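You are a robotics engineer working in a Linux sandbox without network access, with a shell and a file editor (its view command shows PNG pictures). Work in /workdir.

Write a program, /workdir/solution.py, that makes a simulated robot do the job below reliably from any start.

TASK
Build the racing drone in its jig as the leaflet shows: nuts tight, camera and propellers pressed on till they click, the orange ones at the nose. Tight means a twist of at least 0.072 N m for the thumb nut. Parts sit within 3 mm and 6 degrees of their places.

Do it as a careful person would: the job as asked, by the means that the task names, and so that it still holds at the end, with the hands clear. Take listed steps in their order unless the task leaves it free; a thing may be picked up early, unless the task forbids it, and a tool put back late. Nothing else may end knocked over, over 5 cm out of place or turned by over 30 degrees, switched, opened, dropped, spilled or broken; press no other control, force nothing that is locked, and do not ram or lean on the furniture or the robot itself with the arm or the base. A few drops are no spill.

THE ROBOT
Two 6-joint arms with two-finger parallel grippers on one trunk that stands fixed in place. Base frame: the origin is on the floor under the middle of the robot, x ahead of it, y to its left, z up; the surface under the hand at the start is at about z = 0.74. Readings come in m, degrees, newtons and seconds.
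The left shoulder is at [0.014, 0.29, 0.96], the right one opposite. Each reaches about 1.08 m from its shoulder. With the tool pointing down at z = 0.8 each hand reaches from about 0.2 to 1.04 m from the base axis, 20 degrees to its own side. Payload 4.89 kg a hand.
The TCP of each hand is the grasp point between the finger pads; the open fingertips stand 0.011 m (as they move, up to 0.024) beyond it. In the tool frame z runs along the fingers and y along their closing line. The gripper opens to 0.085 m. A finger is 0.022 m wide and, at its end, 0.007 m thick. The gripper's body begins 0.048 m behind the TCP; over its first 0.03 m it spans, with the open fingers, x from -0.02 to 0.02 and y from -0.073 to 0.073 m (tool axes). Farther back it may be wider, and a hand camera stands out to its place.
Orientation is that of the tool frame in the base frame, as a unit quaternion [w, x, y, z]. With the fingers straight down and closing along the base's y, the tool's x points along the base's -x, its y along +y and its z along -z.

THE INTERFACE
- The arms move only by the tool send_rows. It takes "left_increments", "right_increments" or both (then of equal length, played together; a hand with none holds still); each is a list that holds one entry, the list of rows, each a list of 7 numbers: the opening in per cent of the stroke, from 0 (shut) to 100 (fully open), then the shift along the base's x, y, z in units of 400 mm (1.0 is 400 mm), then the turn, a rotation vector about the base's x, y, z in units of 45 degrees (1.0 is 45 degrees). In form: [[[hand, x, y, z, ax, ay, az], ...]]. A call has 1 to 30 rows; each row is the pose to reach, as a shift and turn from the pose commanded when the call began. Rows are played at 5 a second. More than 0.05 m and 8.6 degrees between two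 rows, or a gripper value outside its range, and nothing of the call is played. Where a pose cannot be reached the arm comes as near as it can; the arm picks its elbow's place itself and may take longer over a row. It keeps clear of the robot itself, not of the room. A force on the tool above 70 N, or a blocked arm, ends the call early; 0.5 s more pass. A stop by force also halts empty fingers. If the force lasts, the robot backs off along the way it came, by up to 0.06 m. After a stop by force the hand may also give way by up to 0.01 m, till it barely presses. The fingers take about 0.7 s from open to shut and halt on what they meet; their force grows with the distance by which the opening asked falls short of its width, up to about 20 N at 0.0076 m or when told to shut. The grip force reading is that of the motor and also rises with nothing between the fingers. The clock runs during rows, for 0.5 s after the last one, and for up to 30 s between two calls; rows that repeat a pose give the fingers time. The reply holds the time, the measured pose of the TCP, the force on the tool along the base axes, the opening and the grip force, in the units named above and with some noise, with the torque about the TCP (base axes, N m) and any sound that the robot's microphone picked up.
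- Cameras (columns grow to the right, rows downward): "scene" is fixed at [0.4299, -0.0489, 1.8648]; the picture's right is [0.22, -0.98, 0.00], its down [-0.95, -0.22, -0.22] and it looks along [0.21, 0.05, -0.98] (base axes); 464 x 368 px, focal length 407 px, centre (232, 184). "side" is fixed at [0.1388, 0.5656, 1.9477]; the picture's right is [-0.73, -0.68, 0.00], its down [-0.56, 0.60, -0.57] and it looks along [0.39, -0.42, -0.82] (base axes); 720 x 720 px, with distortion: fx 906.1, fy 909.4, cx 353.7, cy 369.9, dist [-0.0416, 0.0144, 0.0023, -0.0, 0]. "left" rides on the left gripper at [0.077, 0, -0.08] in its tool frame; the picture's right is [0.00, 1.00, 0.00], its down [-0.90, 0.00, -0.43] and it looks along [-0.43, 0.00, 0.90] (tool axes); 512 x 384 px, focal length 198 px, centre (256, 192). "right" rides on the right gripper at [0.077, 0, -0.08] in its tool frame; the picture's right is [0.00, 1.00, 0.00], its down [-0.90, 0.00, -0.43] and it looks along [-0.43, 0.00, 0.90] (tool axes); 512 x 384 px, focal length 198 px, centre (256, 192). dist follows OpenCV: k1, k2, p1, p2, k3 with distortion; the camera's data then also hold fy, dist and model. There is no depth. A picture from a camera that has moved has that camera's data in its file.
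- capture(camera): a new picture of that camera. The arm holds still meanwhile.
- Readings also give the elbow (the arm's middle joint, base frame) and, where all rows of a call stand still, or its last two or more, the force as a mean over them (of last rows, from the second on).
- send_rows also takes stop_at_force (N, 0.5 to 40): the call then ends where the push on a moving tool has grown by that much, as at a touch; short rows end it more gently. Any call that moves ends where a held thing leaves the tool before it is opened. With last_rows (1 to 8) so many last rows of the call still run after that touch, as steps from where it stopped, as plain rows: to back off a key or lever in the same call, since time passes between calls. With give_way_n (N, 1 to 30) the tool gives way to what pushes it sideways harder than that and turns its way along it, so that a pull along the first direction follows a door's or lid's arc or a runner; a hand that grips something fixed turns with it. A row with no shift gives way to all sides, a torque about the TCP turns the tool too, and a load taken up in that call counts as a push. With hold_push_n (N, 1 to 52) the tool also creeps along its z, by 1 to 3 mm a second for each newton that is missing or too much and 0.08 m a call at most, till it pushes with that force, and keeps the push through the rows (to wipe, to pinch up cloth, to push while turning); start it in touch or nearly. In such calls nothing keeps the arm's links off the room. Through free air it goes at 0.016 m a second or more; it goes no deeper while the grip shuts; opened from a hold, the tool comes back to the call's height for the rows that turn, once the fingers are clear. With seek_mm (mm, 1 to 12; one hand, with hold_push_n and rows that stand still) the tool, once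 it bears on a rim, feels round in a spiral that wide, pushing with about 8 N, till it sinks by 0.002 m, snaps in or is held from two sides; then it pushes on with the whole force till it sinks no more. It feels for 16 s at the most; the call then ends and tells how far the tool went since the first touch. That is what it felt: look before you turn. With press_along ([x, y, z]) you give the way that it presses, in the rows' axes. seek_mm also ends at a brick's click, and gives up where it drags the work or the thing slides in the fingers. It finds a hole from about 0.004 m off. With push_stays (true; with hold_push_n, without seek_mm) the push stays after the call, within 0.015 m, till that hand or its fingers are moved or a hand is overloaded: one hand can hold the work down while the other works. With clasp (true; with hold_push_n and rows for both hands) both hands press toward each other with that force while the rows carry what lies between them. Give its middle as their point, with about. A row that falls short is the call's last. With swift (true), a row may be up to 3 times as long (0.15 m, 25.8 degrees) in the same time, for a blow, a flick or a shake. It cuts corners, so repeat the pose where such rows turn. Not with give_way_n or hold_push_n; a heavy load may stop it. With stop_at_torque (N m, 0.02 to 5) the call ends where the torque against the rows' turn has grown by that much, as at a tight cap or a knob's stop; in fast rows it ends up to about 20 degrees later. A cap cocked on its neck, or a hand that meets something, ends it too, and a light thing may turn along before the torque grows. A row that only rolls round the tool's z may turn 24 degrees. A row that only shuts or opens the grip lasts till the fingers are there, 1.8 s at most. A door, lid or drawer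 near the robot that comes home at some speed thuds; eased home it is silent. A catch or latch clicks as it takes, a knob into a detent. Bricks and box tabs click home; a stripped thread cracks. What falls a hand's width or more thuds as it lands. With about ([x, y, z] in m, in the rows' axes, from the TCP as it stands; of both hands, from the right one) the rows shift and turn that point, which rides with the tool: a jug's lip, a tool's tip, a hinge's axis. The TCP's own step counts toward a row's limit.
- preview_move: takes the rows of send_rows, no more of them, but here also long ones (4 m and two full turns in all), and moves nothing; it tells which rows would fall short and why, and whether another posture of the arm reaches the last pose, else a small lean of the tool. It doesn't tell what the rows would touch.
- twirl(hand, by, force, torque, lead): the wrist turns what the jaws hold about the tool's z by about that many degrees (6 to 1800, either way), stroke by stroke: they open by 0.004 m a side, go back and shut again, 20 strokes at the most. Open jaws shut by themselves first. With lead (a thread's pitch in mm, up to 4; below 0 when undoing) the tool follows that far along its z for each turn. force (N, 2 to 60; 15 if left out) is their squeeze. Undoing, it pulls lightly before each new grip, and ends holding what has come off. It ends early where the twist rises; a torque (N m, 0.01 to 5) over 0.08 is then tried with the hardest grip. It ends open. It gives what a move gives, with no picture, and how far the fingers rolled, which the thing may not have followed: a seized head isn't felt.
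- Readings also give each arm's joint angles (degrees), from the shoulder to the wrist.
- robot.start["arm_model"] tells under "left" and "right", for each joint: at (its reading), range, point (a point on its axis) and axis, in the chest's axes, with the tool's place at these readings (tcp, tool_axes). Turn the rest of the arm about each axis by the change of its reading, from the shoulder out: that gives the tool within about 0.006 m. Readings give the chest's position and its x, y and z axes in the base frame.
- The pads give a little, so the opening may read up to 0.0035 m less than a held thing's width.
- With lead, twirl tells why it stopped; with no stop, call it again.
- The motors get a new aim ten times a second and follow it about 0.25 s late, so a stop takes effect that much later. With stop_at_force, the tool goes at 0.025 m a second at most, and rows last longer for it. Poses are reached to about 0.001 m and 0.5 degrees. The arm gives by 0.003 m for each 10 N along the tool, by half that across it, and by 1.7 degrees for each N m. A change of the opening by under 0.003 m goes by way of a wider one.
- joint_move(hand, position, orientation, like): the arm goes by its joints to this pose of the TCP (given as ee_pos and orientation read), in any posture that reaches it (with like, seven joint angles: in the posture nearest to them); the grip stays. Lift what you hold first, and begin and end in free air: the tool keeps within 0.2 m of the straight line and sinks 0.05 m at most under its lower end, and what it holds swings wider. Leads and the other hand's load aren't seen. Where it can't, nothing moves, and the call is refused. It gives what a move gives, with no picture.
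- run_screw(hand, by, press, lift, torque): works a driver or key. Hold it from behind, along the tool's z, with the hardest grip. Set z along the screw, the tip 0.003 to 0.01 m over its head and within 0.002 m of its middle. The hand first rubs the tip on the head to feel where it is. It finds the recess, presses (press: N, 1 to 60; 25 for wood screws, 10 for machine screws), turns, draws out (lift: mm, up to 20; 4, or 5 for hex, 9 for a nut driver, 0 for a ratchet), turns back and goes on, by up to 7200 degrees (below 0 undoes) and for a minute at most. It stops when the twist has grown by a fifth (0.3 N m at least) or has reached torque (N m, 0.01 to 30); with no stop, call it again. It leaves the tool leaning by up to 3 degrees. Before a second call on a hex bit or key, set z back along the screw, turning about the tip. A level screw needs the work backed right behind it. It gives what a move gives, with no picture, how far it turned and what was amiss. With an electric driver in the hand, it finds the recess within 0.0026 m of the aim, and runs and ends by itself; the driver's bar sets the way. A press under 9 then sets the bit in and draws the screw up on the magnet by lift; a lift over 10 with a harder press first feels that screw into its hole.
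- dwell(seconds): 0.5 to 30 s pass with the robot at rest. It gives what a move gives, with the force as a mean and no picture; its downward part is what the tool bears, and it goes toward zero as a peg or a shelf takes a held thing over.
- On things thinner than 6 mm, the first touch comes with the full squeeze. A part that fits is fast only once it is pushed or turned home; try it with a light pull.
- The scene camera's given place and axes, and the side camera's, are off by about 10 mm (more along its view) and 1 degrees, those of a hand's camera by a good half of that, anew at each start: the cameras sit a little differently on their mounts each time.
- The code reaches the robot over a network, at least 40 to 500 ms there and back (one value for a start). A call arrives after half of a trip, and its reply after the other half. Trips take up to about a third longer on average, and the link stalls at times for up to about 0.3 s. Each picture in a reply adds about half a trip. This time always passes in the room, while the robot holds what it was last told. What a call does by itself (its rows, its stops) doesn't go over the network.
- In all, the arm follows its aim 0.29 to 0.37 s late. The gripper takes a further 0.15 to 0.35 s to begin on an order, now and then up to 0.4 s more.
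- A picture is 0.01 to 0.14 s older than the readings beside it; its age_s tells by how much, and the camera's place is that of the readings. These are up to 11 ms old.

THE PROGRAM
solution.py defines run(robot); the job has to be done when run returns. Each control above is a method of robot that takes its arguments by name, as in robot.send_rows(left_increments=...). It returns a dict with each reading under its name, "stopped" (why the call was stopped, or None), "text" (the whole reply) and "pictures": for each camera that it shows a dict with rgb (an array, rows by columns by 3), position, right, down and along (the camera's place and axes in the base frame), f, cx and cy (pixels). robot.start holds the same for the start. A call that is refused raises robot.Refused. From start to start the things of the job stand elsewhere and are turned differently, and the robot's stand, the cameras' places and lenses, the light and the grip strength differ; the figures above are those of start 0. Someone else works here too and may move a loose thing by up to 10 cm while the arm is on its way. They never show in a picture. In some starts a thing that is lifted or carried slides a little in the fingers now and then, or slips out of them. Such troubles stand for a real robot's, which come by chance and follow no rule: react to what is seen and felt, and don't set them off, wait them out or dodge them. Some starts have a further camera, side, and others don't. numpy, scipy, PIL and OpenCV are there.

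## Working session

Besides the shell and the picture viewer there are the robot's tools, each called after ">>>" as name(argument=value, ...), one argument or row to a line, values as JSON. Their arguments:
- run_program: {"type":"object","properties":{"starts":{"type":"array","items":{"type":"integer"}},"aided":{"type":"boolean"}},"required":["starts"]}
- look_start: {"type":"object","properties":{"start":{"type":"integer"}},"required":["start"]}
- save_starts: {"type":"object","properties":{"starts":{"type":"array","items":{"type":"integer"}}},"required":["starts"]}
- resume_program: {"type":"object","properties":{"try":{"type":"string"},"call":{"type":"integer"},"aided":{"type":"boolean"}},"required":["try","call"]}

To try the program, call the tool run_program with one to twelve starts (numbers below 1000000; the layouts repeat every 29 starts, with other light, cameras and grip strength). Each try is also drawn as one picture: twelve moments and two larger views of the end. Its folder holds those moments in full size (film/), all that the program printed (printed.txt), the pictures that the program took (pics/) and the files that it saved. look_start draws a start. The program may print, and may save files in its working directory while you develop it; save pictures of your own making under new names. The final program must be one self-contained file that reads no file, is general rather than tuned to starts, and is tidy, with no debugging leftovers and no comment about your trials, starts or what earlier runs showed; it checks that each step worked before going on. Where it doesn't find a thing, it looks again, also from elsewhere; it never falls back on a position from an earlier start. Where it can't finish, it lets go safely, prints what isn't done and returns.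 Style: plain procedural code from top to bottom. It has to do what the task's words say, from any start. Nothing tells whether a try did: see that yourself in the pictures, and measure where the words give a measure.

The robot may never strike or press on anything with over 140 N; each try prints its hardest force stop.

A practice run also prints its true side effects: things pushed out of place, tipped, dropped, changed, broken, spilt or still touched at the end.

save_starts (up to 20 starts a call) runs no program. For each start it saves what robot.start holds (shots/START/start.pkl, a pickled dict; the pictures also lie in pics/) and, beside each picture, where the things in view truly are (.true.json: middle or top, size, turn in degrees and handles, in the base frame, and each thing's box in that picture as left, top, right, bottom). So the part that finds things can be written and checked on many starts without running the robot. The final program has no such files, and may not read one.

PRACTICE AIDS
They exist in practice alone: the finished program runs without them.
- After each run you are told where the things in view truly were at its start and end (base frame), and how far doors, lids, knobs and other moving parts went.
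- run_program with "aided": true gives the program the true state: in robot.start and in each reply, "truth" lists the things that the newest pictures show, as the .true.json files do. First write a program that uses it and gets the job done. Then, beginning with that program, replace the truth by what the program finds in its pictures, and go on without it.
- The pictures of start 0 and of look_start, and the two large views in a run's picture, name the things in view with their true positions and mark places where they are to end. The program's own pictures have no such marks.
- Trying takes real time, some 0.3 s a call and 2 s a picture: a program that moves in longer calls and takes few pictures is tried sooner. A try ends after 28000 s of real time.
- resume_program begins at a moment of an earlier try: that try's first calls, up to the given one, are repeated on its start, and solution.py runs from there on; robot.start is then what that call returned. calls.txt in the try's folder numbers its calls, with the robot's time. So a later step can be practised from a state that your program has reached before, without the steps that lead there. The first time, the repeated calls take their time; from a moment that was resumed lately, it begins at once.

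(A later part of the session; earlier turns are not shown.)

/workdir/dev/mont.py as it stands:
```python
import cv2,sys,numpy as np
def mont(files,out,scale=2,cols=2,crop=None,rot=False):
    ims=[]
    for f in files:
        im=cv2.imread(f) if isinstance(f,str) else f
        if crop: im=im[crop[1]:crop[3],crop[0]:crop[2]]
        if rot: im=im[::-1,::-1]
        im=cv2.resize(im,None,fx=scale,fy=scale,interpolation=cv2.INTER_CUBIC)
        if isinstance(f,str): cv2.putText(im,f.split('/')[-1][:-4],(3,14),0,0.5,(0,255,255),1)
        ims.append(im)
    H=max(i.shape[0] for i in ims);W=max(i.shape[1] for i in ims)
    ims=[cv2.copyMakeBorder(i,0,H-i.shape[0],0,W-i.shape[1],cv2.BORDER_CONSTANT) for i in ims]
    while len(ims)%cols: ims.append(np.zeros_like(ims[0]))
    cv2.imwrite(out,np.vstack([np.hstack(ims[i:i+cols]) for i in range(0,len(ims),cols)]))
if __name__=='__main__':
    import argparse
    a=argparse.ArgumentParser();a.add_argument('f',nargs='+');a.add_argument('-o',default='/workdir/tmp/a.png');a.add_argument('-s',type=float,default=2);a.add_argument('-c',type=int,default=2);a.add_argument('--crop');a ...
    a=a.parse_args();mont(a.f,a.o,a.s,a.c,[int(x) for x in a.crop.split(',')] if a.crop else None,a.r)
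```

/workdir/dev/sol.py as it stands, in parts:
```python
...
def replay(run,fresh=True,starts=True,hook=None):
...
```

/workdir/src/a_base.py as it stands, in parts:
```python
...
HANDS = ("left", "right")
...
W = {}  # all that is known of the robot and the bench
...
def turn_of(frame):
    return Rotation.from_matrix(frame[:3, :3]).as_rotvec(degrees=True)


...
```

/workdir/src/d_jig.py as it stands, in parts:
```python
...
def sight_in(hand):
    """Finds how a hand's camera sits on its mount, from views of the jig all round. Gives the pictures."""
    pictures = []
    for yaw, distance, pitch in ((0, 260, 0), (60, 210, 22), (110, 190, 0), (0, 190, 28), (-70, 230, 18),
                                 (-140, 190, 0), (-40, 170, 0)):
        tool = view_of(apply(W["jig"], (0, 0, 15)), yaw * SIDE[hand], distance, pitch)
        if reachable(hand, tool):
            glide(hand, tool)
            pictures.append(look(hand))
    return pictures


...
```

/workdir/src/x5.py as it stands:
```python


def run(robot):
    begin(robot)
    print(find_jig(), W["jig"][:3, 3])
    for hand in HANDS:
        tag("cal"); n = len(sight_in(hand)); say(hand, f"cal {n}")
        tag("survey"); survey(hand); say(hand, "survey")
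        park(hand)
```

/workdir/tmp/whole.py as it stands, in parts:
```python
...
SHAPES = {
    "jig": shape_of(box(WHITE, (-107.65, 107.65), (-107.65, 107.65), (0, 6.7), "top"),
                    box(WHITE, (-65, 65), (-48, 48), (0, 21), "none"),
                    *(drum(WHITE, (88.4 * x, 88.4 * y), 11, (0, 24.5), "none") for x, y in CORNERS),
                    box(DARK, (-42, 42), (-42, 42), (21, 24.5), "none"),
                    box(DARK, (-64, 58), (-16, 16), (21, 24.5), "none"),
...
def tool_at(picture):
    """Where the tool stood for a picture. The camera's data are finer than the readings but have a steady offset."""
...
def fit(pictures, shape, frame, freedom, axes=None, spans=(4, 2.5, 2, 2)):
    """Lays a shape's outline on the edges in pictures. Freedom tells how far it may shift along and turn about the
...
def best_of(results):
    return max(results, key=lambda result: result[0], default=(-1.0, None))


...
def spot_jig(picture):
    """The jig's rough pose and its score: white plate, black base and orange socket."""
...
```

```bash
cd /workdir; sed -i 's/((0, 260, 0), (60, 210, 22)/((0, 260, 8), (60, 210, 22)/; s/(-40, 170, 0))/(-40, 170, 8))/' src/d_jig.py; ./mk.sh a_base.py b_shapes.py c_sight.py d_jig.py x5.py z_log.py
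```

```text
(no output)
```

>>> run_program(
  starts=[0,1,3,4,9,10,19,23,27,14],
)

```text
start 0: the program ran to its end; ended at 83 s after 44 calls; force stops 0; side effects: none; picture: runs/010_start0/film.png
truly, at the start (base frame, m): motor arm middle [0.512, 0.198, 0.757], turned -40.0 degrees; motor arm middle [0.931, 0.011, 0.757], turned 73.0 degrees; motor arm middle [0.541, 0.053, 0.757], turned 119.0 degrees; motor arm middle [0.83, 0.197, 0.757], turned -99.0 degrees; speed controller middle [0.595, 0.331, 0.744], turned -158.0 degrees; flight controller middle [0.749, 0.29, 0.744], turned -82.0 degrees; standoff middle [0.755, -0.493, 0.755], turned 158.0 degrees; standoff middle [0.916, -0.085, 0.755], turned 137.0 degrees; standoff middle [0.759, -0.407, 0.755], turned -163.0 degrees; standoff middle [0.631, -0.269, 0.755], turned 124.0 degrees; top plate middle [0.642, -0.458, 0.745], turned 137.0 degrees; push-on propeller middle [0.599, -0.194, 0.748], turned -166.0 degrees; push-on propeller middle [0.788, -0.232, 0.748], turned -87.0 degrees; push-on propeller middle [0.728, -0.237, 0.748], turned -102.0 degrees; push-on propeller middle [0.834, -0.252, 0.748], turned -88.0 degrees; thumb nut middle [0.971, -0.272, 0.745], turned 157.0 degrees
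truly, at the end (base frame, m): motor arm middle [0.512, 0.198, 0.757], turned -40.0 degrees; motor arm middle [0.931, 0.011, 0.757], turned 73.0 degrees; motor arm middle [0.541, 0.053, 0.757], turned 119.0 degrees; motor arm middle [0.83, 0.197, 0.757], turned -99.0 degrees; speed controller middle [0.595, 0.331, 0.744], turned -158.0 degrees; flight controller middle [0.749, 0.29, 0.744], turned -82.0 degrees; standoff middle [0.755, -0.493, 0.755], turned 158.0 degrees; standoff middle [0.916, -0.085, 0.755], turned 137.0 degrees; standoff middle [0.759, -0.407, 0.755], turned -163.0 degrees; standoff middle [0.631, -0.269, 0.755], turned 124.0 degrees; top plate middle [0.642, -0.458, 0.745], turned 137.0 degrees; push-on propeller middle [0.599, -0.194, 0.748], turned -166.0 degrees; push-on propeller middle [0.788, -0.232, 0.748], turned -87.0 degrees; push-on propeller middle [0.728, -0.237, 0.748], turned -102.0 degrees; push-on propeller middle [0.834, -0.252, 0.748], turned -88.0 degrees; thumb nut middle [0.971, -0.272, 0.745], turned 157.0 degrees
real 106 cpu 4 #43 t=79.3 survey: at [ 872.4 -293.9 1005.2] err [ 0.42 -0.14 -0.44] [-0.   -0.01  0.  ] F [0.5 0.7 0. ] M [0.01, 0.01, -0.01] gap 85.3 0.1

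start 1: the program ran to its end; ended at 95 s after 44 calls; force stops 0; side effects: none; picture: runs/010_start1/film.png
truly, at the start (base frame, m): motor arm middle [0.6, 0.128, 0.757], turned -30.0 degrees; motor arm middle [0.702, 0.175, 0.757], turned 85.0 degrees; motor arm middle [0.518, -0.045, 0.757], turned -129.0 degrees; motor arm middle [0.833, 0.122, 0.757], turned -178.0 degrees; speed controller middle [0.669, 0.325, 0.744], turned 146.0 degrees; flight controller middle [0.968, 0.226, 0.744], turned -79.0 degrees; standoff middle [0.865, -0.09, 0.755], turned 24.0 degrees; standoff middle [0.665, -0.212, 0.755], turned -63.0 degrees; standoff middle [0.899, -0.065, 0.755], turned 118.0 degrees; standoff middle [0.681, -0.179, 0.763], turned -80.0 degrees; top plate middle [0.573, -0.297, 0.745], turned -170.0 degrees; push-on propeller middle [0.65, -0.298, 0.748], turned -93.0 degrees; push-on propeller middle [0.748, -0.326, 0.748], turned -82.0 degrees; push-on propeller middle [0.693, -0.31, 0.748], turned -90.0 degrees; push-on propeller middle [0.805, -0.323, 0.748], turned -83.0 degrees; thumb nut middle [0.933, -0.322, 0.745], turned -68.0 degrees
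truly, at the end (base frame, m): motor arm middle [0.6, 0.128, 0.757], turned -30.0 degrees; motor arm middle [0.702, 0.175, 0.757], turned 85.0 degrees; motor arm middle [0.518, -0.045, 0.757], turned -129.0 degrees; motor arm middle [0.833, 0.122, 0.757], turned -178.0 degrees; speed controller middle [0.669, 0.325, 0.744], turned 146.0 degrees; flight controller middle [0.968, 0.226, 0.744], turned -79.0 degrees; standoff middle [0.865, -0.09, 0.755], turned 24.0 degrees; standoff middle [0.665, -0.212, 0.755], turned -63.0 degrees; standoff middle [0.899, -0.065, 0.755], turned 118.0 degrees; standoff middle [0.681, -0.179, 0.763], turned -80.0 degrees; top plate middle [0.573, -0.297, 0.745], turned -170.0 degrees; push-on propeller middle [0.65, -0.298, 0.748], turned -93.0 degrees; push-on propeller middle [0.748, -0.326, 0.748], turned -82.0 degrees; push-on propeller middle [0.693, -0.31, 0.748], turned -90.0 degrees; push-on propeller middle [0.805, -0.323, 0.748], turned -83.0 degrees; thumb nut middle [0.933, -0.322, 0.745], turned -68.0 degrees
real 123 cpu 4 #43 t=90.4 survey: at [ 828.4 -351.7 1016.2] err [-1.14 -0.76 -0.36] [-0.   -0.14  0.  ] F [-0.3  0.6  0.7] M [0.01, -0.02, -0.01] gap 85.1 0.1

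start 3: the program ran to its end; ended at 74 s after 44 calls; force stops 0; side effects: none; picture: runs/010_start3/film.png
truly, at the start (base frame, m): motor arm middle [0.516, 0.255, 0.757], turned 157.0 degrees; motor arm middle [0.954, 0.408, 0.757], turned -95.0 degrees; motor arm middle [0.817, 0.463, 0.757], turned -146.0 degrees; motor arm middle [0.782, 0.26, 0.757], turned -67.0 degrees; speed controller middle [0.511, 0.132, 0.744], turned -16.0 degrees; flight controller middle [0.592, 0.386, 0.744], turned -90.0 degrees; standoff middle [0.673, -0.431, 0.755], turned -105.0 degrees; standoff middle [0.649, -0.35, 0.765], turned 12.0 degrees; standoff middle [0.653, -0.104, 0.746], turned -174.0 degrees; standoff middle [0.6, -0.244, 0.755], turned -18.0 degrees; top plate middle [0.637, -0.334, 0.745], turned -90.0 degrees; push-on propeller middle [0.533, -0.194, 0.748], turned 79.0 degrees; push-on propeller middle [0.694, -0.193, 0.748], turned -102.0 degrees; push-on propeller middle [0.637, -0.197, 0.748], turned -87.0 degrees; push-on propeller middle [0.747, -0.247, 0.748], turned -84.0 degrees; thumb nut middle [0.862, -0.232, 0.745], turned -23.0 degrees
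truly, at the end (base frame, m): motor arm middle [0.516, 0.255, 0.757], turned 157.0 degrees; motor arm middle [0.954, 0.408, 0.757], turned -95.0 degrees; motor arm middle [0.817, 0.463, 0.757], turned -146.0 degrees; motor arm middle [0.782, 0.26, 0.757], turned -67.0 degrees; speed controller middle [0.511, 0.132, 0.744], turned -16.0 degrees; flight controller middle [0.592, 0.386, 0.744], turned -90.0 degrees; standoff middle [0.673, -0.431, 0.755], turned -105.0 degrees; standoff middle [0.649, -0.35, 0.765], turned 12.0 degrees; standoff middle [0.653, -0.104, 0.746], turned -174.0 degrees; standoff middle [0.6, -0.244, 0.755], turned -18.0 degrees; top plate middle [0.637, -0.334, 0.745], turned -90.0 degrees; push-on propeller middle [0.533, -0.194, 0.748], turned 79.0 degrees; push-on propeller middle [0.694, -0.193, 0.748], turned -102.0 degrees; push-on propeller middle [0.637, -0.197, 0.748], turned -87.0 degrees; push-on propeller middle [0.747, -0.247, 0.748], turned -84.0 degrees; thumb nut middle [0.862, -0.232, 0.745], turned -23.0 degrees
real 109 cpu 5 #43 t=71.7 survey: at [ 769.6 -254.7 1016. ] err [ 0.4  -1.77 -1.09] [ 0.03 -0.14 -0.23] F [ 0.4  0.6 -0.1] M [-0.04, 0.0, 0.01] gap 85.2 0.2

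start 4: the program ran to its end; ended at 83 s after 47 calls; force stops 0; side effects: none; picture: runs/010_start4/film.png
truly, at the start (base frame, m): motor arm middle [0.934, 0.402, 0.757], turned 33.0 degrees; motor arm middle [0.837, 0.215, 0.757], turned 76.0 degrees; motor arm middle [0.567, 0.302, 0.757], turned 105.0 degrees; motor arm middle [0.88, 0.039, 0.757], turned 75.0 degrees; speed controller middle [0.721, 0.397, 0.744], turned 7.0 degrees; flight controller middle [0.831, 0.461, 0.744], turned 45.0 degrees; standoff middle [0.74, -0.052, 0.763], turned -156.0 degrees; standoff middle [0.931, -0.362, 0.755], turned 65.0 degrees; standoff middle [0.931, -0.298, 0.755], turned -26.0 degrees; standoff middle [0.633, -0.12, 0.755], turned 165.0 degrees; top plate middle [0.611, -0.368, 0.745], turned 25.0 degrees; push-on propeller middle [0.513, -0.174, 0.748], turned -166.0 degrees; push-on propeller middle [0.746, -0.198, 0.748], turned -91.0 degrees; push-on propeller middle [0.598, -0.267, 0.748], turned 9.0 degrees; push-on propeller middle [0.708, -0.259, 0.748], turned -92.0 degrees; thumb nut middle [0.925, -0.23, 0.745], turned -74.0 degrees
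truly, at the end (base frame, m): motor arm middle [0.934, 0.402, 0.757], turned 33.0 degrees; motor arm middle [0.837, 0.215, 0.757], turned 76.0 degrees; motor arm middle [0.567, 0.302, 0.757], turned 105.0 degrees; motor arm middle [0.88, 0.039, 0.757], turned 75.0 degrees; speed controller middle [0.721, 0.397, 0.744], turned 7.0 degrees; flight controller middle [0.831, 0.461, 0.744], turned 45.0 degrees; standoff middle [0.74, -0.052, 0.763], turned -156.0 degrees; standoff middle [0.931, -0.362, 0.755], turned 65.0 degrees; standoff middle [0.931, -0.298, 0.755], turned -26.0 degrees; standoff middle [0.633, -0.12, 0.755], turned 165.0 degrees; top plate middle [0.611, -0.368, 0.745], turned 25.0 degrees; push-on propeller middle [0.513, -0.174, 0.748], turned -166.0 degrees; push-on propeller middle [0.746, -0.198, 0.748], turned -91.0 degrees; push-on propeller middle [0.598, -0.267, 0.748], turned 9.0 degrees; push-on propeller middle [0.708, -0.259, 0.748], turned -92.0 degrees; thumb nut middle [0.925, -0.23, 0.745], turned -74.0 degrees
real 114 cpu 5 #46 t=79.6 survey: at [ 832.3 -244.7 1001.7] err [ 0.28  0.56 -0.97] [-0.23 -0.01 -0.03] F [-0.3 -0.6 -0.3] M [0.01, 0.0, 0.01] gap 85.5 0.1

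start 9: the program ran to its end; ended at 83 s after 44 calls; force stops 0; side effects: none; picture: runs/010_start9/film.png
truly, at the start (base frame, m): motor arm middle [0.854, 0.05, 0.757], turned 104.0 degrees; motor arm middle [0.913, 0.398, 0.757], turned 174.0 degrees; motor arm middle [0.527, 0.009, 0.757], turned 63.0 degrees; motor arm middle [0.502, 0.16, 0.757], turned 47.0 degrees; speed controller middle [0.727, 0.303, 0.744], turned -88.0 degrees; flight controller middle [0.795, 0.179, 0.744], turned 48.0 degrees; standoff middle [0.576, -0.112, 0.755], turned -87.0 degrees; standoff middle [0.88, -0.306, 0.765], turned -81.0 degrees; standoff middle [0.949, -0.248, 0.755], turned -164.0 degrees; standoff middle [0.481, -0.197, 0.755], turned -131.0 degrees; top plate middle [0.728, -0.456, 0.745], turned 8.0 degrees; push-on propeller middle [0.586, -0.256, 0.748], turned -86.0 degrees; push-on propeller middle [0.749, -0.263, 0.748], turned -98.0 degrees; push-on propeller middle [0.663, -0.281, 0.748], turned -93.0 degrees; push-on propeller middle [0.798, -0.251, 0.748], turned -90.0 degrees; thumb nut middle [0.766, -0.366, 0.745], turned 33.0 degrees
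truly, at the end (base frame, m): motor arm middle [0.854, 0.05, 0.757], turned 104.0 degrees; motor arm middle [0.913, 0.398, 0.757], turned 174.0 degrees; motor arm middle [0.527, 0.009, 0.757], turned 63.0 degrees; motor arm middle [0.502, 0.16, 0.757], turned 47.0 degrees; speed controller middle [0.727, 0.303, 0.744], turned -88.0 degrees; flight controller middle [0.795, 0.179, 0.744], turned 48.0 degrees; standoff middle [0.576, -0.112, 0.755], turned -87.0 degrees; standoff middle [0.88, -0.306, 0.765], turned -81.0 degrees; standoff middle [0.949, -0.248, 0.755], turned -164.0 degrees; standoff middle [0.481, -0.197, 0.755], turned -131.0 degrees; top plate middle [0.728, -0.456, 0.745], turned 8.0 degrees; push-on propeller middle [0.586, -0.256, 0.748], turned -86.0 degrees; push-on propeller middle [0.749, -0.263, 0.748], turned -98.0 degrees; push-on propeller middle [0.663, -0.281, 0.748], turned -93.0 degrees; push-on propeller middle [0.798, -0.251, 0.748], turned -90.0 degrees; thumb nut middle [0.766, -0.366, 0.745], turned 33.0 degrees
real 104 cpu 4 #43 t=79.4 survey: at [ 830.8 -298.5  998.2] err [ 0.34  0.46 -1.13] [-0.11  0.11 -0.01] F [-0.4 -0.8  0.1] M [-0.01, 0.01, 0.01] gap 85.4 0.0

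start 10: the program ran to its end; ended at 75 s after 44 calls; force stops 0; side effects: none; picture: runs/010_start10/film.png
truly, at the start (base frame, m): motor arm middle [0.652, 0.413, 0.757], turned -71.0 degrees; motor arm middle [0.8, 0.371, 0.757], turned -102.0 degrees; motor arm middle [0.778, -0.002, 0.757], turned 71.0 degrees; motor arm middle [0.538, 0.345, 0.757], turned -68.0 degrees; speed controller middle [0.437, 0.135, 0.744], turned -147.0 degrees; flight controller middle [0.532, 0.23, 0.744], turned 76.0 degrees; standoff middle [0.532, -0.207, 0.755], turned 158.0 degrees; standoff middle [0.53, -0.167, 0.755], turned -168.0 degrees; standoff middle [0.594, 0.086, 0.763], turned -150.0 degrees; standoff middle [0.703, -0.377, 0.755], turned -160.0 degrees; top plate middle [0.581, -0.43, 0.745], turned -160.0 degrees; push-on propeller middle [0.473, -0.313, 0.748], turned 68.0 degrees; push-on propeller middle [0.652, -0.198, 0.748], turned -96.0 degrees; push-on propeller middle [0.478, -0.076, 0.748], turned -89.0 degrees; push-on propeller middle [0.698, -0.234, 0.748], turned -84.0 degrees; thumb nut middle [0.609, -0.322, 0.745], turned -108.0 degrees
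truly, at the end (base frame, m): motor arm middle [0.652, 0.413, 0.757], turned -71.0 degrees; motor arm middle [0.8, 0.371, 0.757], turned -102.0 degrees; motor arm middle [0.778, -0.002, 0.757], turned 71.0 degrees; motor arm middle [0.538, 0.345, 0.757], turned -68.0 degrees; speed controller middle [0.437, 0.135, 0.744], turned -147.0 degrees; flight controller middle [0.532, 0.23, 0.744], turned 76.0 degrees; standoff middle [0.532, -0.207, 0.755], turned 158.0 degrees; standoff middle [0.53, -0.167, 0.755], turned -168.0 degrees; standoff middle [0.594, 0.086, 0.763], turned -150.0 degrees; standoff middle [0.703, -0.377, 0.755], turned -160.0 degrees; top plate middle [0.581, -0.43, 0.745], turned -160.0 degrees; push-on propeller middle [0.473, -0.313, 0.748], turned 68.0 degrees; push-on propeller middle [0.652, -0.198, 0.748], turned -96.0 degrees; push-on propeller middle [0.478, -0.076, 0.748], turned -89.0 degrees; push-on propeller middle [0.698, -0.234, 0.748], turned -84.0 degrees; thumb nut middle [0.609, -0.322, 0.745], turned -108.0 degrees
real 97 cpu 4 #43 t=71.9 survey: at [ 722.7 -241.2  991.9] err [-2.    2.03 -3.27] [ 0.11 -0.01  0.01] F [ 0.6 -0.4 -0.9] M [0.0, -0.01, -0.03] gap 85.3 0.0

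start 19: the program ran to its end; ended at 87 s after 44 calls; force stops 0; side effects: none; picture: runs/010_start19/film.png
truly, at the start (base frame, m): motor arm middle [0.593, 0.168, 0.757], turned 10.0 degrees; motor arm middle [0.488, 0.271, 0.757], turned 30.0 degrees; motor arm middle [1.01, 0.299, 0.757], turned 173.0 degrees; motor arm middle [0.946, 0.466, 0.757], turned -88.0 degrees; speed controller middle [0.884, 0.356, 0.744], turned 16.0 degrees; flight controller middle [0.76, 0.196, 0.744], turned 43.0 degrees; standoff middle [0.869, -0.285, 0.765], turned -67.0 degrees; standoff middle [0.746, -0.467, 0.755], turned -124.0 degrees; standoff middle [0.733, -0.05, 0.763], turned 13.0 degrees; standoff middle [0.75, -0.306, 0.755], turned 14.0 degrees; top plate middle [0.707, -0.373, 0.745], turned 94.0 degrees; push-on propeller middle [0.577, -0.209, 0.748], turned 48.0 degrees; push-on propeller middle [0.75, -0.174, 0.748], turned -82.0 degrees; push-on propeller middle [0.688, -0.177, 0.748], turned -91.0 degrees; push-on propeller middle [0.797, -0.207, 0.748], turned -93.0 degrees; thumb nut middle [0.941, -0.274, 0.745], turned 152.0 degrees
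truly, at the end (base frame, m): motor arm middle [0.593, 0.168, 0.757], turned 10.0 degrees; motor arm middle [0.488, 0.271, 0.757], turned 30.0 degrees; motor arm middle [1.01, 0.299, 0.757], turned 173.0 degrees; motor arm middle [0.946, 0.466, 0.757], turned -88.0 degrees; speed controller middle [0.884, 0.356, 0.744], turned 16.0 degrees; flight controller middle [0.76, 0.196, 0.744], turned 43.0 degrees; standoff middle [0.869, -0.285, 0.765], turned -67.0 degrees; standoff middle [0.746, -0.467, 0.755], turned -124.0 degrees; standoff middle [0.733, -0.05, 0.763], turned 13.0 degrees; standoff middle [0.75, -0.306, 0.755], turned 14.0 degrees; top plate middle [0.707, -0.373, 0.745], turned 94.0 degrees; push-on propeller middle [0.577, -0.209, 0.748], turned 48.0 degrees; push-on propeller middle [0.75, -0.174, 0.748], turned -82.0 degrees; push-on propeller middle [0.688, -0.177, 0.748], turned -91.0 degrees; push-on propeller middle [0.797, -0.207, 0.748], turned -93.0 degrees; thumb nut middle [0.941, -0.274, 0.745], turned 152.0 degrees
real 113 cpu 4 #43 t=83.0 survey: at [ 833.6 -248.6 1012.9] err [1.87 2.2  0.4 ] [ 0.01 -0.01 -0.11] F [-1.   0.5 -0.1] M [0.03, -0.04, -0.02] gap 85.4 0.1

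start 23: the program ran to its end; ended at 94 s after 44 calls; force stops 0; side effects: none; picture: runs/010_start23/film.png
truly, at the start (base frame, m): motor arm middle [0.557, 0.153, 0.757], turned 24.0 degrees; motor arm middle [0.602, 0.269, 0.757], turned -9.0 degrees; motor arm middle [0.882, 0.367, 0.757], turned 163.0 degrees; motor arm middle [0.906, 0.215, 0.757], turned -75.0 degrees; speed controller middle [0.617, 0.352, 0.744], turned 65.0 degrees; flight controller middle [0.745, 0.176, 0.744], turned -109.0 degrees; standoff middle [0.69, -0.391, 0.755], turned 70.0 degrees; standoff middle [0.826, -0.324, 0.746], turned -85.0 degrees; standoff middle [0.611, -0.361, 0.755], turned -97.0 degrees; standoff middle [0.806, -0.051, 0.763], turned 122.0 degrees; top plate middle [0.763, -0.328, 0.745], turned -88.0 degrees; push-on propeller middle [0.652, -0.181, 0.748], turned -79.0 degrees; push-on propeller middle [0.791, -0.194, 0.748], turned -88.0 degrees; push-on propeller middle [0.716, -0.188, 0.748], turned -76.0 degrees; push-on propeller middle [0.852, -0.185, 0.748], turned 85.0 degrees; thumb nut middle [0.867, -0.309, 0.745], turned 77.0 degrees
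truly, at the end (base frame, m): motor arm middle [0.557, 0.153, 0.757], turned 24.0 degrees; motor arm middle [0.602, 0.269, 0.757], turned -9.0 degrees; motor arm middle [0.882, 0.367, 0.757], turned 163.0 degrees; motor arm middle [0.906, 0.215, 0.757], turned -75.0 degrees; speed controller middle [0.617, 0.352, 0.744], turned 65.0 degrees; flight controller middle [0.745, 0.176, 0.744], turned -109.0 degrees; standoff middle [0.69, -0.391, 0.755], turned 70.0 degrees; standoff middle [0.826, -0.324, 0.746], turned -85.0 degrees; standoff middle [0.611, -0.361, 0.755], turned -97.0 degrees; standoff middle [0.806, -0.051, 0.763], turned 122.0 degrees; top plate middle [0.763, -0.328, 0.745], turned -88.0 degrees; push-on propeller middle [0.652, -0.181, 0.748], turned -79.0 degrees; push-on propeller middle [0.791, -0.194, 0.748], turned -88.0 degrees; push-on propeller middle [0.716, -0.188, 0.748], turned -76.0 degrees; push-on propeller middle [0.852, -0.185, 0.748], turned 85.0 degrees; thumb nut middle [0.867, -0.309, 0.745], turned 77.0 degrees
real 121 cpu 4 #43 t=89.8 survey: at [ 880.3 -248.8 1001.6] err [-0.85 -0.39 -0.04] [-0.13  0.11  0.1 ] F [ 0.4  0.1 -0.2] M [0.05, -0.01, 0.01] gap 85.1 0.0

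start 27: the program ran to its end; ended at 91 s after 44 calls; force stops 0; side effects: none; picture: runs/010_start27/film.png
truly, at the start (base frame, m): motor arm middle [1.064, 0.275, 0.757], turned 86.0 degrees; motor arm middle [0.619, 0.264, 0.757], turned 146.0 degrees; motor arm middle [0.773, 0.208, 0.757], turned 101.0 degrees; motor arm middle [0.913, 0.092, 0.757], turned 100.0 degrees; speed controller middle [0.755, 0.389, 0.744], turned -24.0 degrees; flight controller middle [0.638, 0.162, 0.744], turned -9.0 degrees; standoff middle [0.765, 0.106, 0.755], turned -138.0 degrees; standoff middle [0.702, 0.048, 0.763], turned -11.0 degrees; standoff middle [0.92, -0.07, 0.755], turned -36.0 degrees; standoff middle [0.945, -0.169, 0.755], turned -54.0 degrees; top plate middle [0.665, -0.503, 0.745], turned 139.0 degrees; push-on propeller middle [0.521, -0.196, 0.748], turned 127.0 degrees; push-on propeller middle [0.801, -0.269, 0.748], turned -96.0 degrees; push-on propeller middle [0.636, -0.211, 0.748], turned -140.0 degrees; push-on propeller middle [0.861, -0.284, 0.748], turned -97.0 degrees; thumb nut middle [0.781, -0.422, 0.745], turned 126.0 degrees
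truly, at the end (base frame, m): motor arm middle [1.064, 0.275, 0.757], turned 86.0 degrees; motor arm middle [0.619, 0.264, 0.757], turned 146.0 degrees; motor arm middle [0.773, 0.208, 0.757], turned 101.0 degrees; motor arm middle [0.913, 0.092, 0.757], turned 100.0 degrees; speed controller middle [0.755, 0.389, 0.744], turned -24.0 degrees; flight controller middle [0.638, 0.162, 0.744], turned -9.0 degrees; standoff middle [0.765, 0.106, 0.755], turned -138.0 degrees; standoff middle [0.702, 0.048, 0.763], turned -11.0 degrees; standoff middle [0.92, -0.07, 0.755], turned -36.0 degrees; standoff middle [0.945, -0.169, 0.755], turned -54.0 degrees; top plate middle [0.665, -0.503, 0.745], turned 139.0 degrees; push-on propeller middle [0.521, -0.196, 0.748], turned 127.0 degrees; push-on propeller middle [0.801, -0.269, 0.748], turned -96.0 degrees; push-on propeller middle [0.636, -0.211, 0.748], turned -140.0 degrees; push-on propeller middle [0.861, -0.284, 0.748], turned -97.0 degrees; thumb nut middle [0.781, -0.422, 0.745], turned 126.0 degrees
real 113 cpu 4 #43 t=87.0 survey: at [ 888.8 -299.9 1007.2] err [0.63 0.7  0.42] [-0.21 -0.14 -0.14] F [ 0.3  0.2 -0.7] M [-0.01, -0.02, -0.03] gap 85.4 0.1

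start 14: the program ran to its end; ended at 79 s after 44 calls; force stops 0; side effects: none; picture: runs/010_start14/film.png
truly, at the start (base frame, m): motor arm middle [0.652, 0.242, 0.757], turned -27.0 degrees; motor arm middle [0.371, 0.129, 0.757], turned -13.0 degrees; motor arm middle [0.74, 0.426, 0.757], turned -177.0 degrees; motor arm middle [0.796, 0.177, 0.757], turned 88.0 degrees; speed controller middle [0.878, 0.388, 0.744], turned 139.0 degrees; flight controller middle [0.533, 0.342, 0.744], turned -107.0 degrees; standoff middle [0.533, -0.281, 0.755], turned -175.0 degrees; standoff middle [0.707, -0.063, 0.763], turned 28.0 degrees; standoff middle [0.602, -0.308, 0.755], turned -82.0 degrees; standoff middle [0.71, -0.11, 0.755], turned -160.0 degrees; top plate middle [0.482, -0.155, 0.745], turned 162.0 degrees; push-on propeller middle [0.603, -0.178, 0.748], turned -83.0 degrees; push-on propeller middle [0.704, -0.23, 0.748], turned -85.0 degrees; push-on propeller middle [0.653, -0.172, 0.748], turned -99.0 degrees; push-on propeller middle [0.752, -0.225, 0.748], turned -95.0 degrees; thumb nut middle [0.864, -0.234, 0.745], turned -97.0 degrees
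truly, at the end (base frame, m): motor arm middle [0.652, 0.242, 0.757], turned -27.0 degrees; motor arm middle [0.371, 0.129, 0.757], turned -13.0 degrees; motor arm middle [0.74, 0.426, 0.757], turned -177.0 degrees; motor arm middle [0.796, 0.177, 0.757], turned 88.0 degrees; speed controller middle [0.878, 0.388, 0.744], turned 139.0 degrees; flight controller middle [0.533, 0.342, 0.744], turned -107.0 degrees; standoff middle [0.533, -0.281, 0.755], turned -175.0 degrees; standoff middle [0.707, -0.063, 0.763], turned 28.0 degrees; standoff middle [0.602, -0.308, 0.755], turned -82.0 degrees; standoff middle [0.71, -0.11, 0.755], turned -160.0 degrees; top plate middle [0.482, -0.155, 0.745], turned 162.0 degrees; push-on propeller middle [0.603, -0.178, 0.748], turned -83.0 degrees; push-on propeller middle [0.704, -0.23, 0.748], turned -85.0 degrees; push-on propeller middle [0.653, -0.172, 0.748], turned -99.0 degrees; push-on propeller middle [0.752, -0.225, 0.748], turned -95.0 degrees; thumb nut middle [0.864, -0.234, 0.745], turned -97.0 degrees
real 109 cpu 4 #43 t=75.7 survey: at [ 784.9 -249.1 1003.7] err [-0.09  0.03 -0.46] [-0.24  0.11  0.09] F [-0.8 -0.4  0.4] M [-0.02, 0.01, -0.01] gap 85.2 0.1
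```

```bash
cd /workdir; python3 dev/mont.py $(ls runs/010_start4/pics/0*_left.png | tail -10) -s 0.75 -c 5 -o tmp/a.png
cat >> dev/sol.py <<'E'
S10=[0,1,3,4,9,10,14,19,23,27]
def load(run): return pickle.load(open(glob.glob(f'/workdir/runs/{run}/log.pkl')[0],'rb'))
E
cat > dev/t4.py <<'E'
from sol import *
for s in S10:
    P=replay(f'010_start{s}')
    sc,J=best_of(spot_jig(p) for p in P[:-20]); 
    for h,ps in (('left',P[-20:-13]),('right',P[-10:-3])):
        t=time.time()
        frame,_,m0=fit(ps[:1],SHAPES['jig'],J,(20,20,10,0,0,8),spans=(16,12,8,4,2))
        frame,mount,met=fit(ps,SHAPES['jig'],frame,(10,10,10,1,1,3,8,8,10,1,1,1),spans=(16,12,8,6,4,3))
        W['mount'][h]=W['mount'][h]@mount; W['sighted'].add(h)
        frame,mount,met=fit(ps,SHAPES['jig'],frame,(10,10,10,1,1,3,8,8,10,1,1,1),spans=(3,2,2,2))
        W['mount'][h]=W['mount'][h]@mount
        print(s,h[0],round(sc,2),round(m0,2),frame[:3,3],turn_of(frame),W['mount'][h][:3,3],turn_of(W['mount'][h]),round(met,2),round(time.time()-t,1))
E
cd dev; python3 t4.py
```

```text
Traceback (most recent call last):
  File "/workdir/dev/t4.py", line 7, in <module>
    frame,_,m0=fit(ps[:1],SHAPES['jig'],J,(20,20,10,0,0,8),spans=(16,12,8,4,2))
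               ~~~^^^^^^^^^^^^^^^^^^^^^^^^^^^^^^^^^^^^^^^^^^^^^^^^^^^^^^^^^^^^^
  File "/workdir/tmp/whole.py", line 502, in fit
    axes = pose(apply(frame, shape["corners"]).mean(0)) if axes is None else axes
                ~~~~~^^^^^^^^^^^^^^^^^^^^^^^^^
  File "/workdir/tmp/whole.py", line 32, in apply
    return np.asarray(points, float) @ frame[:3, :3].T + frame[:3, 3]
                                       ~~~~~^^^^^^^^
TypeError: 'NoneType' object is not subscriptable
```

View /workdir/tmp/a.png

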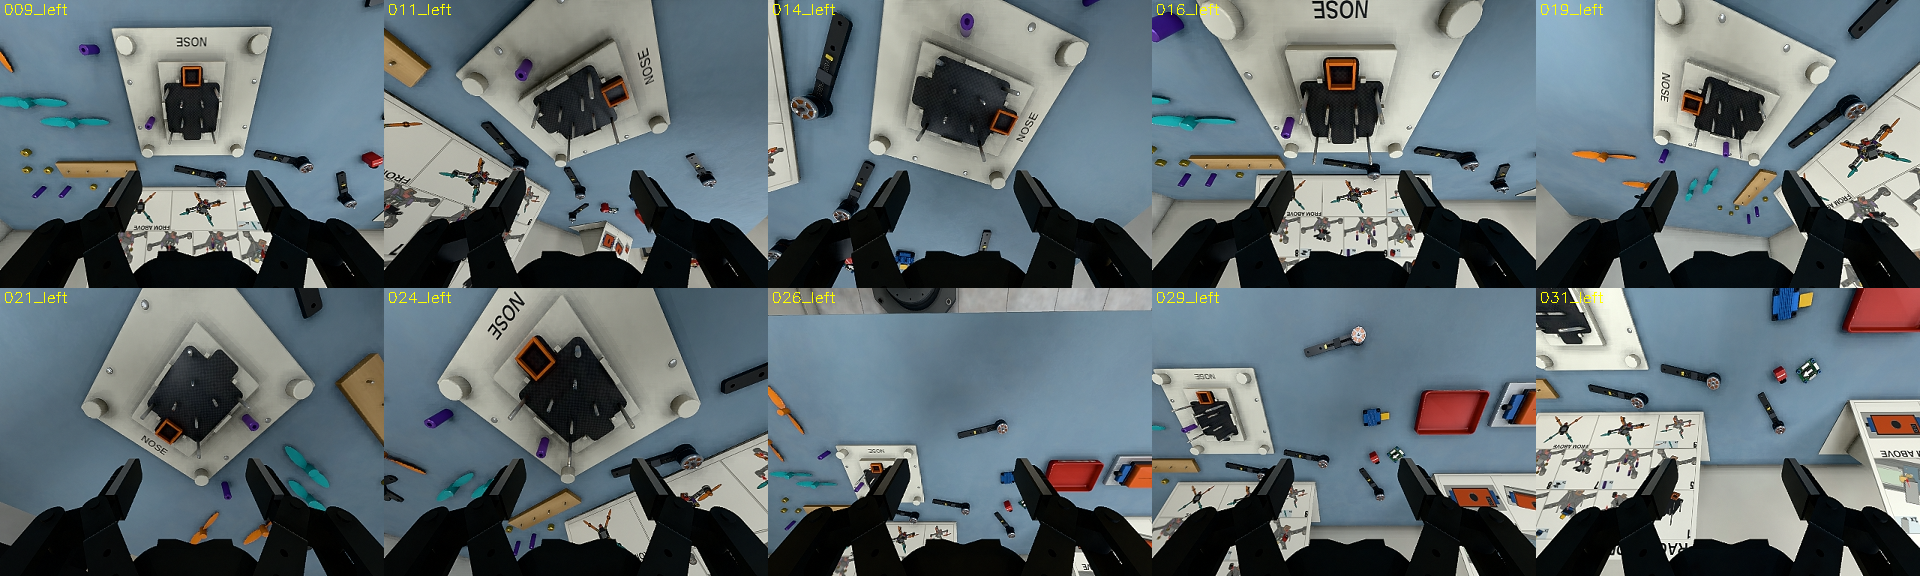

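```bash
cd /workdir/dev; cat > t4.py <<'E'
from sol import *
for s in S10:
    P=replay(f'010_start{s}')
    i0=[i for i,p in enumerate(P) if p['tag']=='cal']; i1=[i for i,p in enumerate(P) if p['tag']=='survey']
    sc,J=best_of(spot_jig(p) for p in P[:i0[0]]); 
    for h,a,b in zip(HANDS,i0,i1):
        t=time.time(); ps=P[a:b]
        frame,_,m0=fit(ps[:1],SHAPES['jig'],J,(20,20,10,0,0,8),spans=(16,12,8,4,2))
        frame,mount,met=fit(ps,SHAPES['jig'],frame,(10,10,10,1,1,3,8,8,10,1,1,1),spans=(16,12,8,6,4,3))
        W['mount'][h]=W['mount'][h]@mount; W['sighted'].add(h)
        frame,mount,met=fit(ps,SHAPES['jig'],frame,(10,10,10,1,1,3,8,8,10,1,1,1),spans=(3,2,2,2))
        W['mount'][h]=W['mount'][h]@mount
        print(s,h[0],len(ps),round(sc,2),round(m0,2),frame[:3,3],turn_of(frame),W['mount'][h][:3,3],turn_of(W['mount'][h]),round(met,2),round(time.time()-t,1))
E
python3 t4.py; cat ../runs/010_start0/out.txt | cut -c1-150
```

```text
True [761.68 -23.88 735.64]
#16 t=32.5 cal 7: at [785.1 -43.3 842.4] err [0.03 0.21 0.02] [-0.14 -0.01 -0.  ] F [-0.4  0.2  0. ] M [0.0, -0.02, 0.01] gap 85.0 0.0
#22 t=41.0 survey: at [ 871.3  246.4 1005.5] err [-0.08  0.16 -0.14] [ 0.01 -0.01 -0.11] F [0.4 0.3 0.8] M [0.01, 0.0, 0.0] gap 85.0 0.1
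#37 t=70.8 cal 7: at [785.5  -3.9 842.4] err [0.43 0.36 0.02] [0.16 0.24 0.12] F [ 0.6 -0.3  0.3] M [0.0, 0.03, -0.04] gap 85.3 0.2
#43 t=79.3 survey: at [ 872.4 -293.9 1005.2] err [ 0.42 -0.14 -0.44] [-0.   -0.01  0.  ] F [0.5 0.7 0. ] M [0.01, 0.01, -0.01] gap 85.3 0.1Traceback (most recent call last):
  File "/workdir/dev/t4.py", line 8, in <module>
    frame,_,m0=fit(ps[:1],SHAPES['jig'],J,(20,20,10,0,0,8),spans=(16,12,8,4,2))
               ~~~^^^^^^^^^^^^^^^^^^^^^^^^^^^^^^^^^^^^^^^^^^^^^^^^^^^^^^^^^^^^^
  File "/workdir/tmp/whole.py", line 502, in fit
    axes = pose(apply(frame, shape["corners"]).mean(0)) if axes is None else axes
                ~~~~~^^^^^^^^^^^^^^^^^^^^^^^^^
  File "/workdir/tmp/whole.py", line 32, in apply
    return np.asarray(points, float) @ frame[:3, :3].T + frame[:3, 3]
                                       ~~~~~^^^^^^^^
TypeError: 'NoneType' object is not subscriptable
```

```bash
cd /workdir/dev; cat > /tmp/d.py <<'E'
import sys; sys.path.insert(0,'/workdir/dev')
from sol import *
P=replay('010_start0'); print([p['tag'] for p in P]); 
for p in P[:3]: print(spot_jig(p), tool_at(p)[:3,3], np.mean(W['offsets'][p['hand']],0))
print(np.array(W['offsets']['left']))
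E
python3 /tmp/d.py
```

```text
['start', 'start', 'cal', None, None, None, None, None, None, 'survey', None, None, 'cal', None, None, None, None, None, None, 'survey', None, None]
(-1.0, None) [ 551.29  102.05 1016.25] [ 0.41 -0.61 -0.05  0.13  0.   -0.06]
(-1.0, None) [ 676.6  -344.96 1057.09] [ 0.33  0.73  0.54  0.12  0.04 -0.05]
(np.float64(0.6963266757290059), array([[  1.  ,  -0.01,   0.  , 761.24],
       [  0.01,   1.  ,   0.  , -27.13],
       [  0.  ,   0.  ,   1.  , 748.82],
       [  0.  ,   0.  ,   0.  ,   1.  ]])) [762.33 -23.98 927.31] [ 0.41 -0.61 -0.05  0.13  0.   -0.06]
[[ 0.6  -0.6  -0.1   0.08  0.   -0.05]
 [ 0.51 -0.4   0.23  0.09 -0.02 -0.09]
 [ 0.16 -0.42 -0.16  0.18  0.   -0.05]
 [ 0.57 -0.27 -0.11  0.18  0.05 -0.06]
 [ 0.55 -0.64  0.15  0.16  0.   -0.1 ]
 [ 0.53 -0.7  -0.11  0.14 -0.03 -0.05]
 [ 0.67 -0.9   0.05  0.11  0.02 -0.1 ]
 [ 0.34 -0.74 -0.16  0.11  0.01 -0.03]
 [ 0.16 -0.61 -0.25  0.15  0.04 -0.02]
 [ 0.2  -0.71  0.1   0.12 -0.05 -0.05]
 [ 0.18 -0.67 -0.18  0.11 -0.   -0.08]]
```

```bash
cd /workdir/dev; sed -i 's/P\[:i0\[0\]\]/P[:i0[0]+1]/' t4.py; python3 t4.py
```

```text
0 l 7 0.7 0.83 [766.79 -30.09 739.89] [ 0.02  0.06 -0.06] [-0.05 -3.73  9.98] [-0.65 -0.6   0.  ] 0.99 0.8
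0 r 7 0.7 1.0 [766.98 -30.03 739.09] [-0.01  0.    0.15] [-0.01  5.1   3.27] [-0.11 -0.06 -0.17] 1.0 0.7
1 l 7 0.64 0.98 [716.82 -79.59 739.82] [0.06 0.01 0.03] [-3.58  5.41  6.55] [-0.42  0.54  0.13] 0.98 0.7
1 r 7 0.64 0.93 [716.87 -79.77 739.65] [ 0.05  0.08 -0.04] [1.3  2.82 0.14] [ 0.63 -0.38 -0.7 ] 0.98 0.8
3 l 7 0.81 0.96 [666.84  20.   740.02] [ 0.04  0.09 -0.14] [ 2.83  5.06 10.19] [-0.29 -0.07  0.58] 0.99 0.8
3 r 7 0.81 1.0 [666.64  19.99 740.36] [-0.03 -0.07  0.09] [ 4.31 -2.66 -4.35] [-0.4  -0.15  0.12] 0.99 0.8
4 l 7 0.79 1.0 [716.76  20.1  739.69] [ 0.1  -0.01 -0.2 ] [-0.28  2.05 -4.95] [ 0.09 -0.48  0.4 ] 1.0 0.7
4 r 7 0.79 0.96 [716.93  20.11 740.15] [-0.05  0.07  0.11] [-1.2  -2.08 -0.59] [ 0.29 -0.17  0.43] 0.97 0.8
9 l 7 0.88 1.0 [716.87 -29.75 739.34] [0.02 0.1  0.03] [1.03 1.89 5.14] [-0.02 -0.04 -0.18] 1.0 0.7
9 r 7 0.88 1.0 [716.73 -29.74 740.21] [-0.03  0.01  0.02] [ 2.27  2.77 -6.57] [ 0.03  0.06 -0.2 ] 1.0 0.8
10 l 7 0.83 1.0 [616.85  19.92 740.05] [ 0.02 -0.09 -0.15] [ -2.77   3.39 -10.78] [-0.22 -0.11 -0.3 ] 0.99 0.7
10 r 7 0.83 1.0 [617.59  19.99 739.87] [0.01 0.02 0.04] [-1.99  8.69 -7.13] [ 0.03 -0.16 -0.08] 1.0 0.7
14 l 7 0.84 1.0 [666.88  20.31 739.69] [ 0.11 -0.   -0.29] [-1.99 -0.37  4.53] [0.52 0.02 0.36] 0.97 0.8
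14 r 7 0.84 1.0 [666.76  20.33 739.42] [ 0.05 -0.07 -0.26] [-0.3  -3.24 -4.21] [0.41 0.08 0.65] 0.99 0.7
19 l 7 0.72 0.99 [716.89  19.95 739.58] [ 0.06  0.1  -0.08] [2.  4.2 9.1] [-0.46  0.68 -0.45] 1.0 0.7
19 r 7 0.72 1.0 [716.92  19.89 739.29] [-0.01  0.09  0.13] [4.82 2.71 8.72] [ 0.72  0.35 -0.31] 0.97 0.7
23 l 7 0.73 0.9 [766.73  19.82 739.67] [0.03 0.07 0.05] [ 3.78  4.36 -4.75] [ 0.52 -0.66 -0.28] 1.0 0.7
23 r 7 0.73 1.0 [766.79  20.03 739.99] [ 0.01  0.08 -0.21] [ 4.47  1.16 -1.92] [-0.02 -0.36  0.36] 0.98 0.7
27 l 7 0.81 1.0 [766.86 -30.03 740.17] [0.05 0.04 0.21] [-0.2  -3.78 -0.79] [-0.01 -0.04  0.29] 0.99 0.7
27 r 7 0.81 1.0 [766.89 -30.03 739.18] [ 0.07  0.05 -0.11] [ 2.5   1.28 13.88] [ 0.16  0.07 -0.58] 0.98 0.7
```

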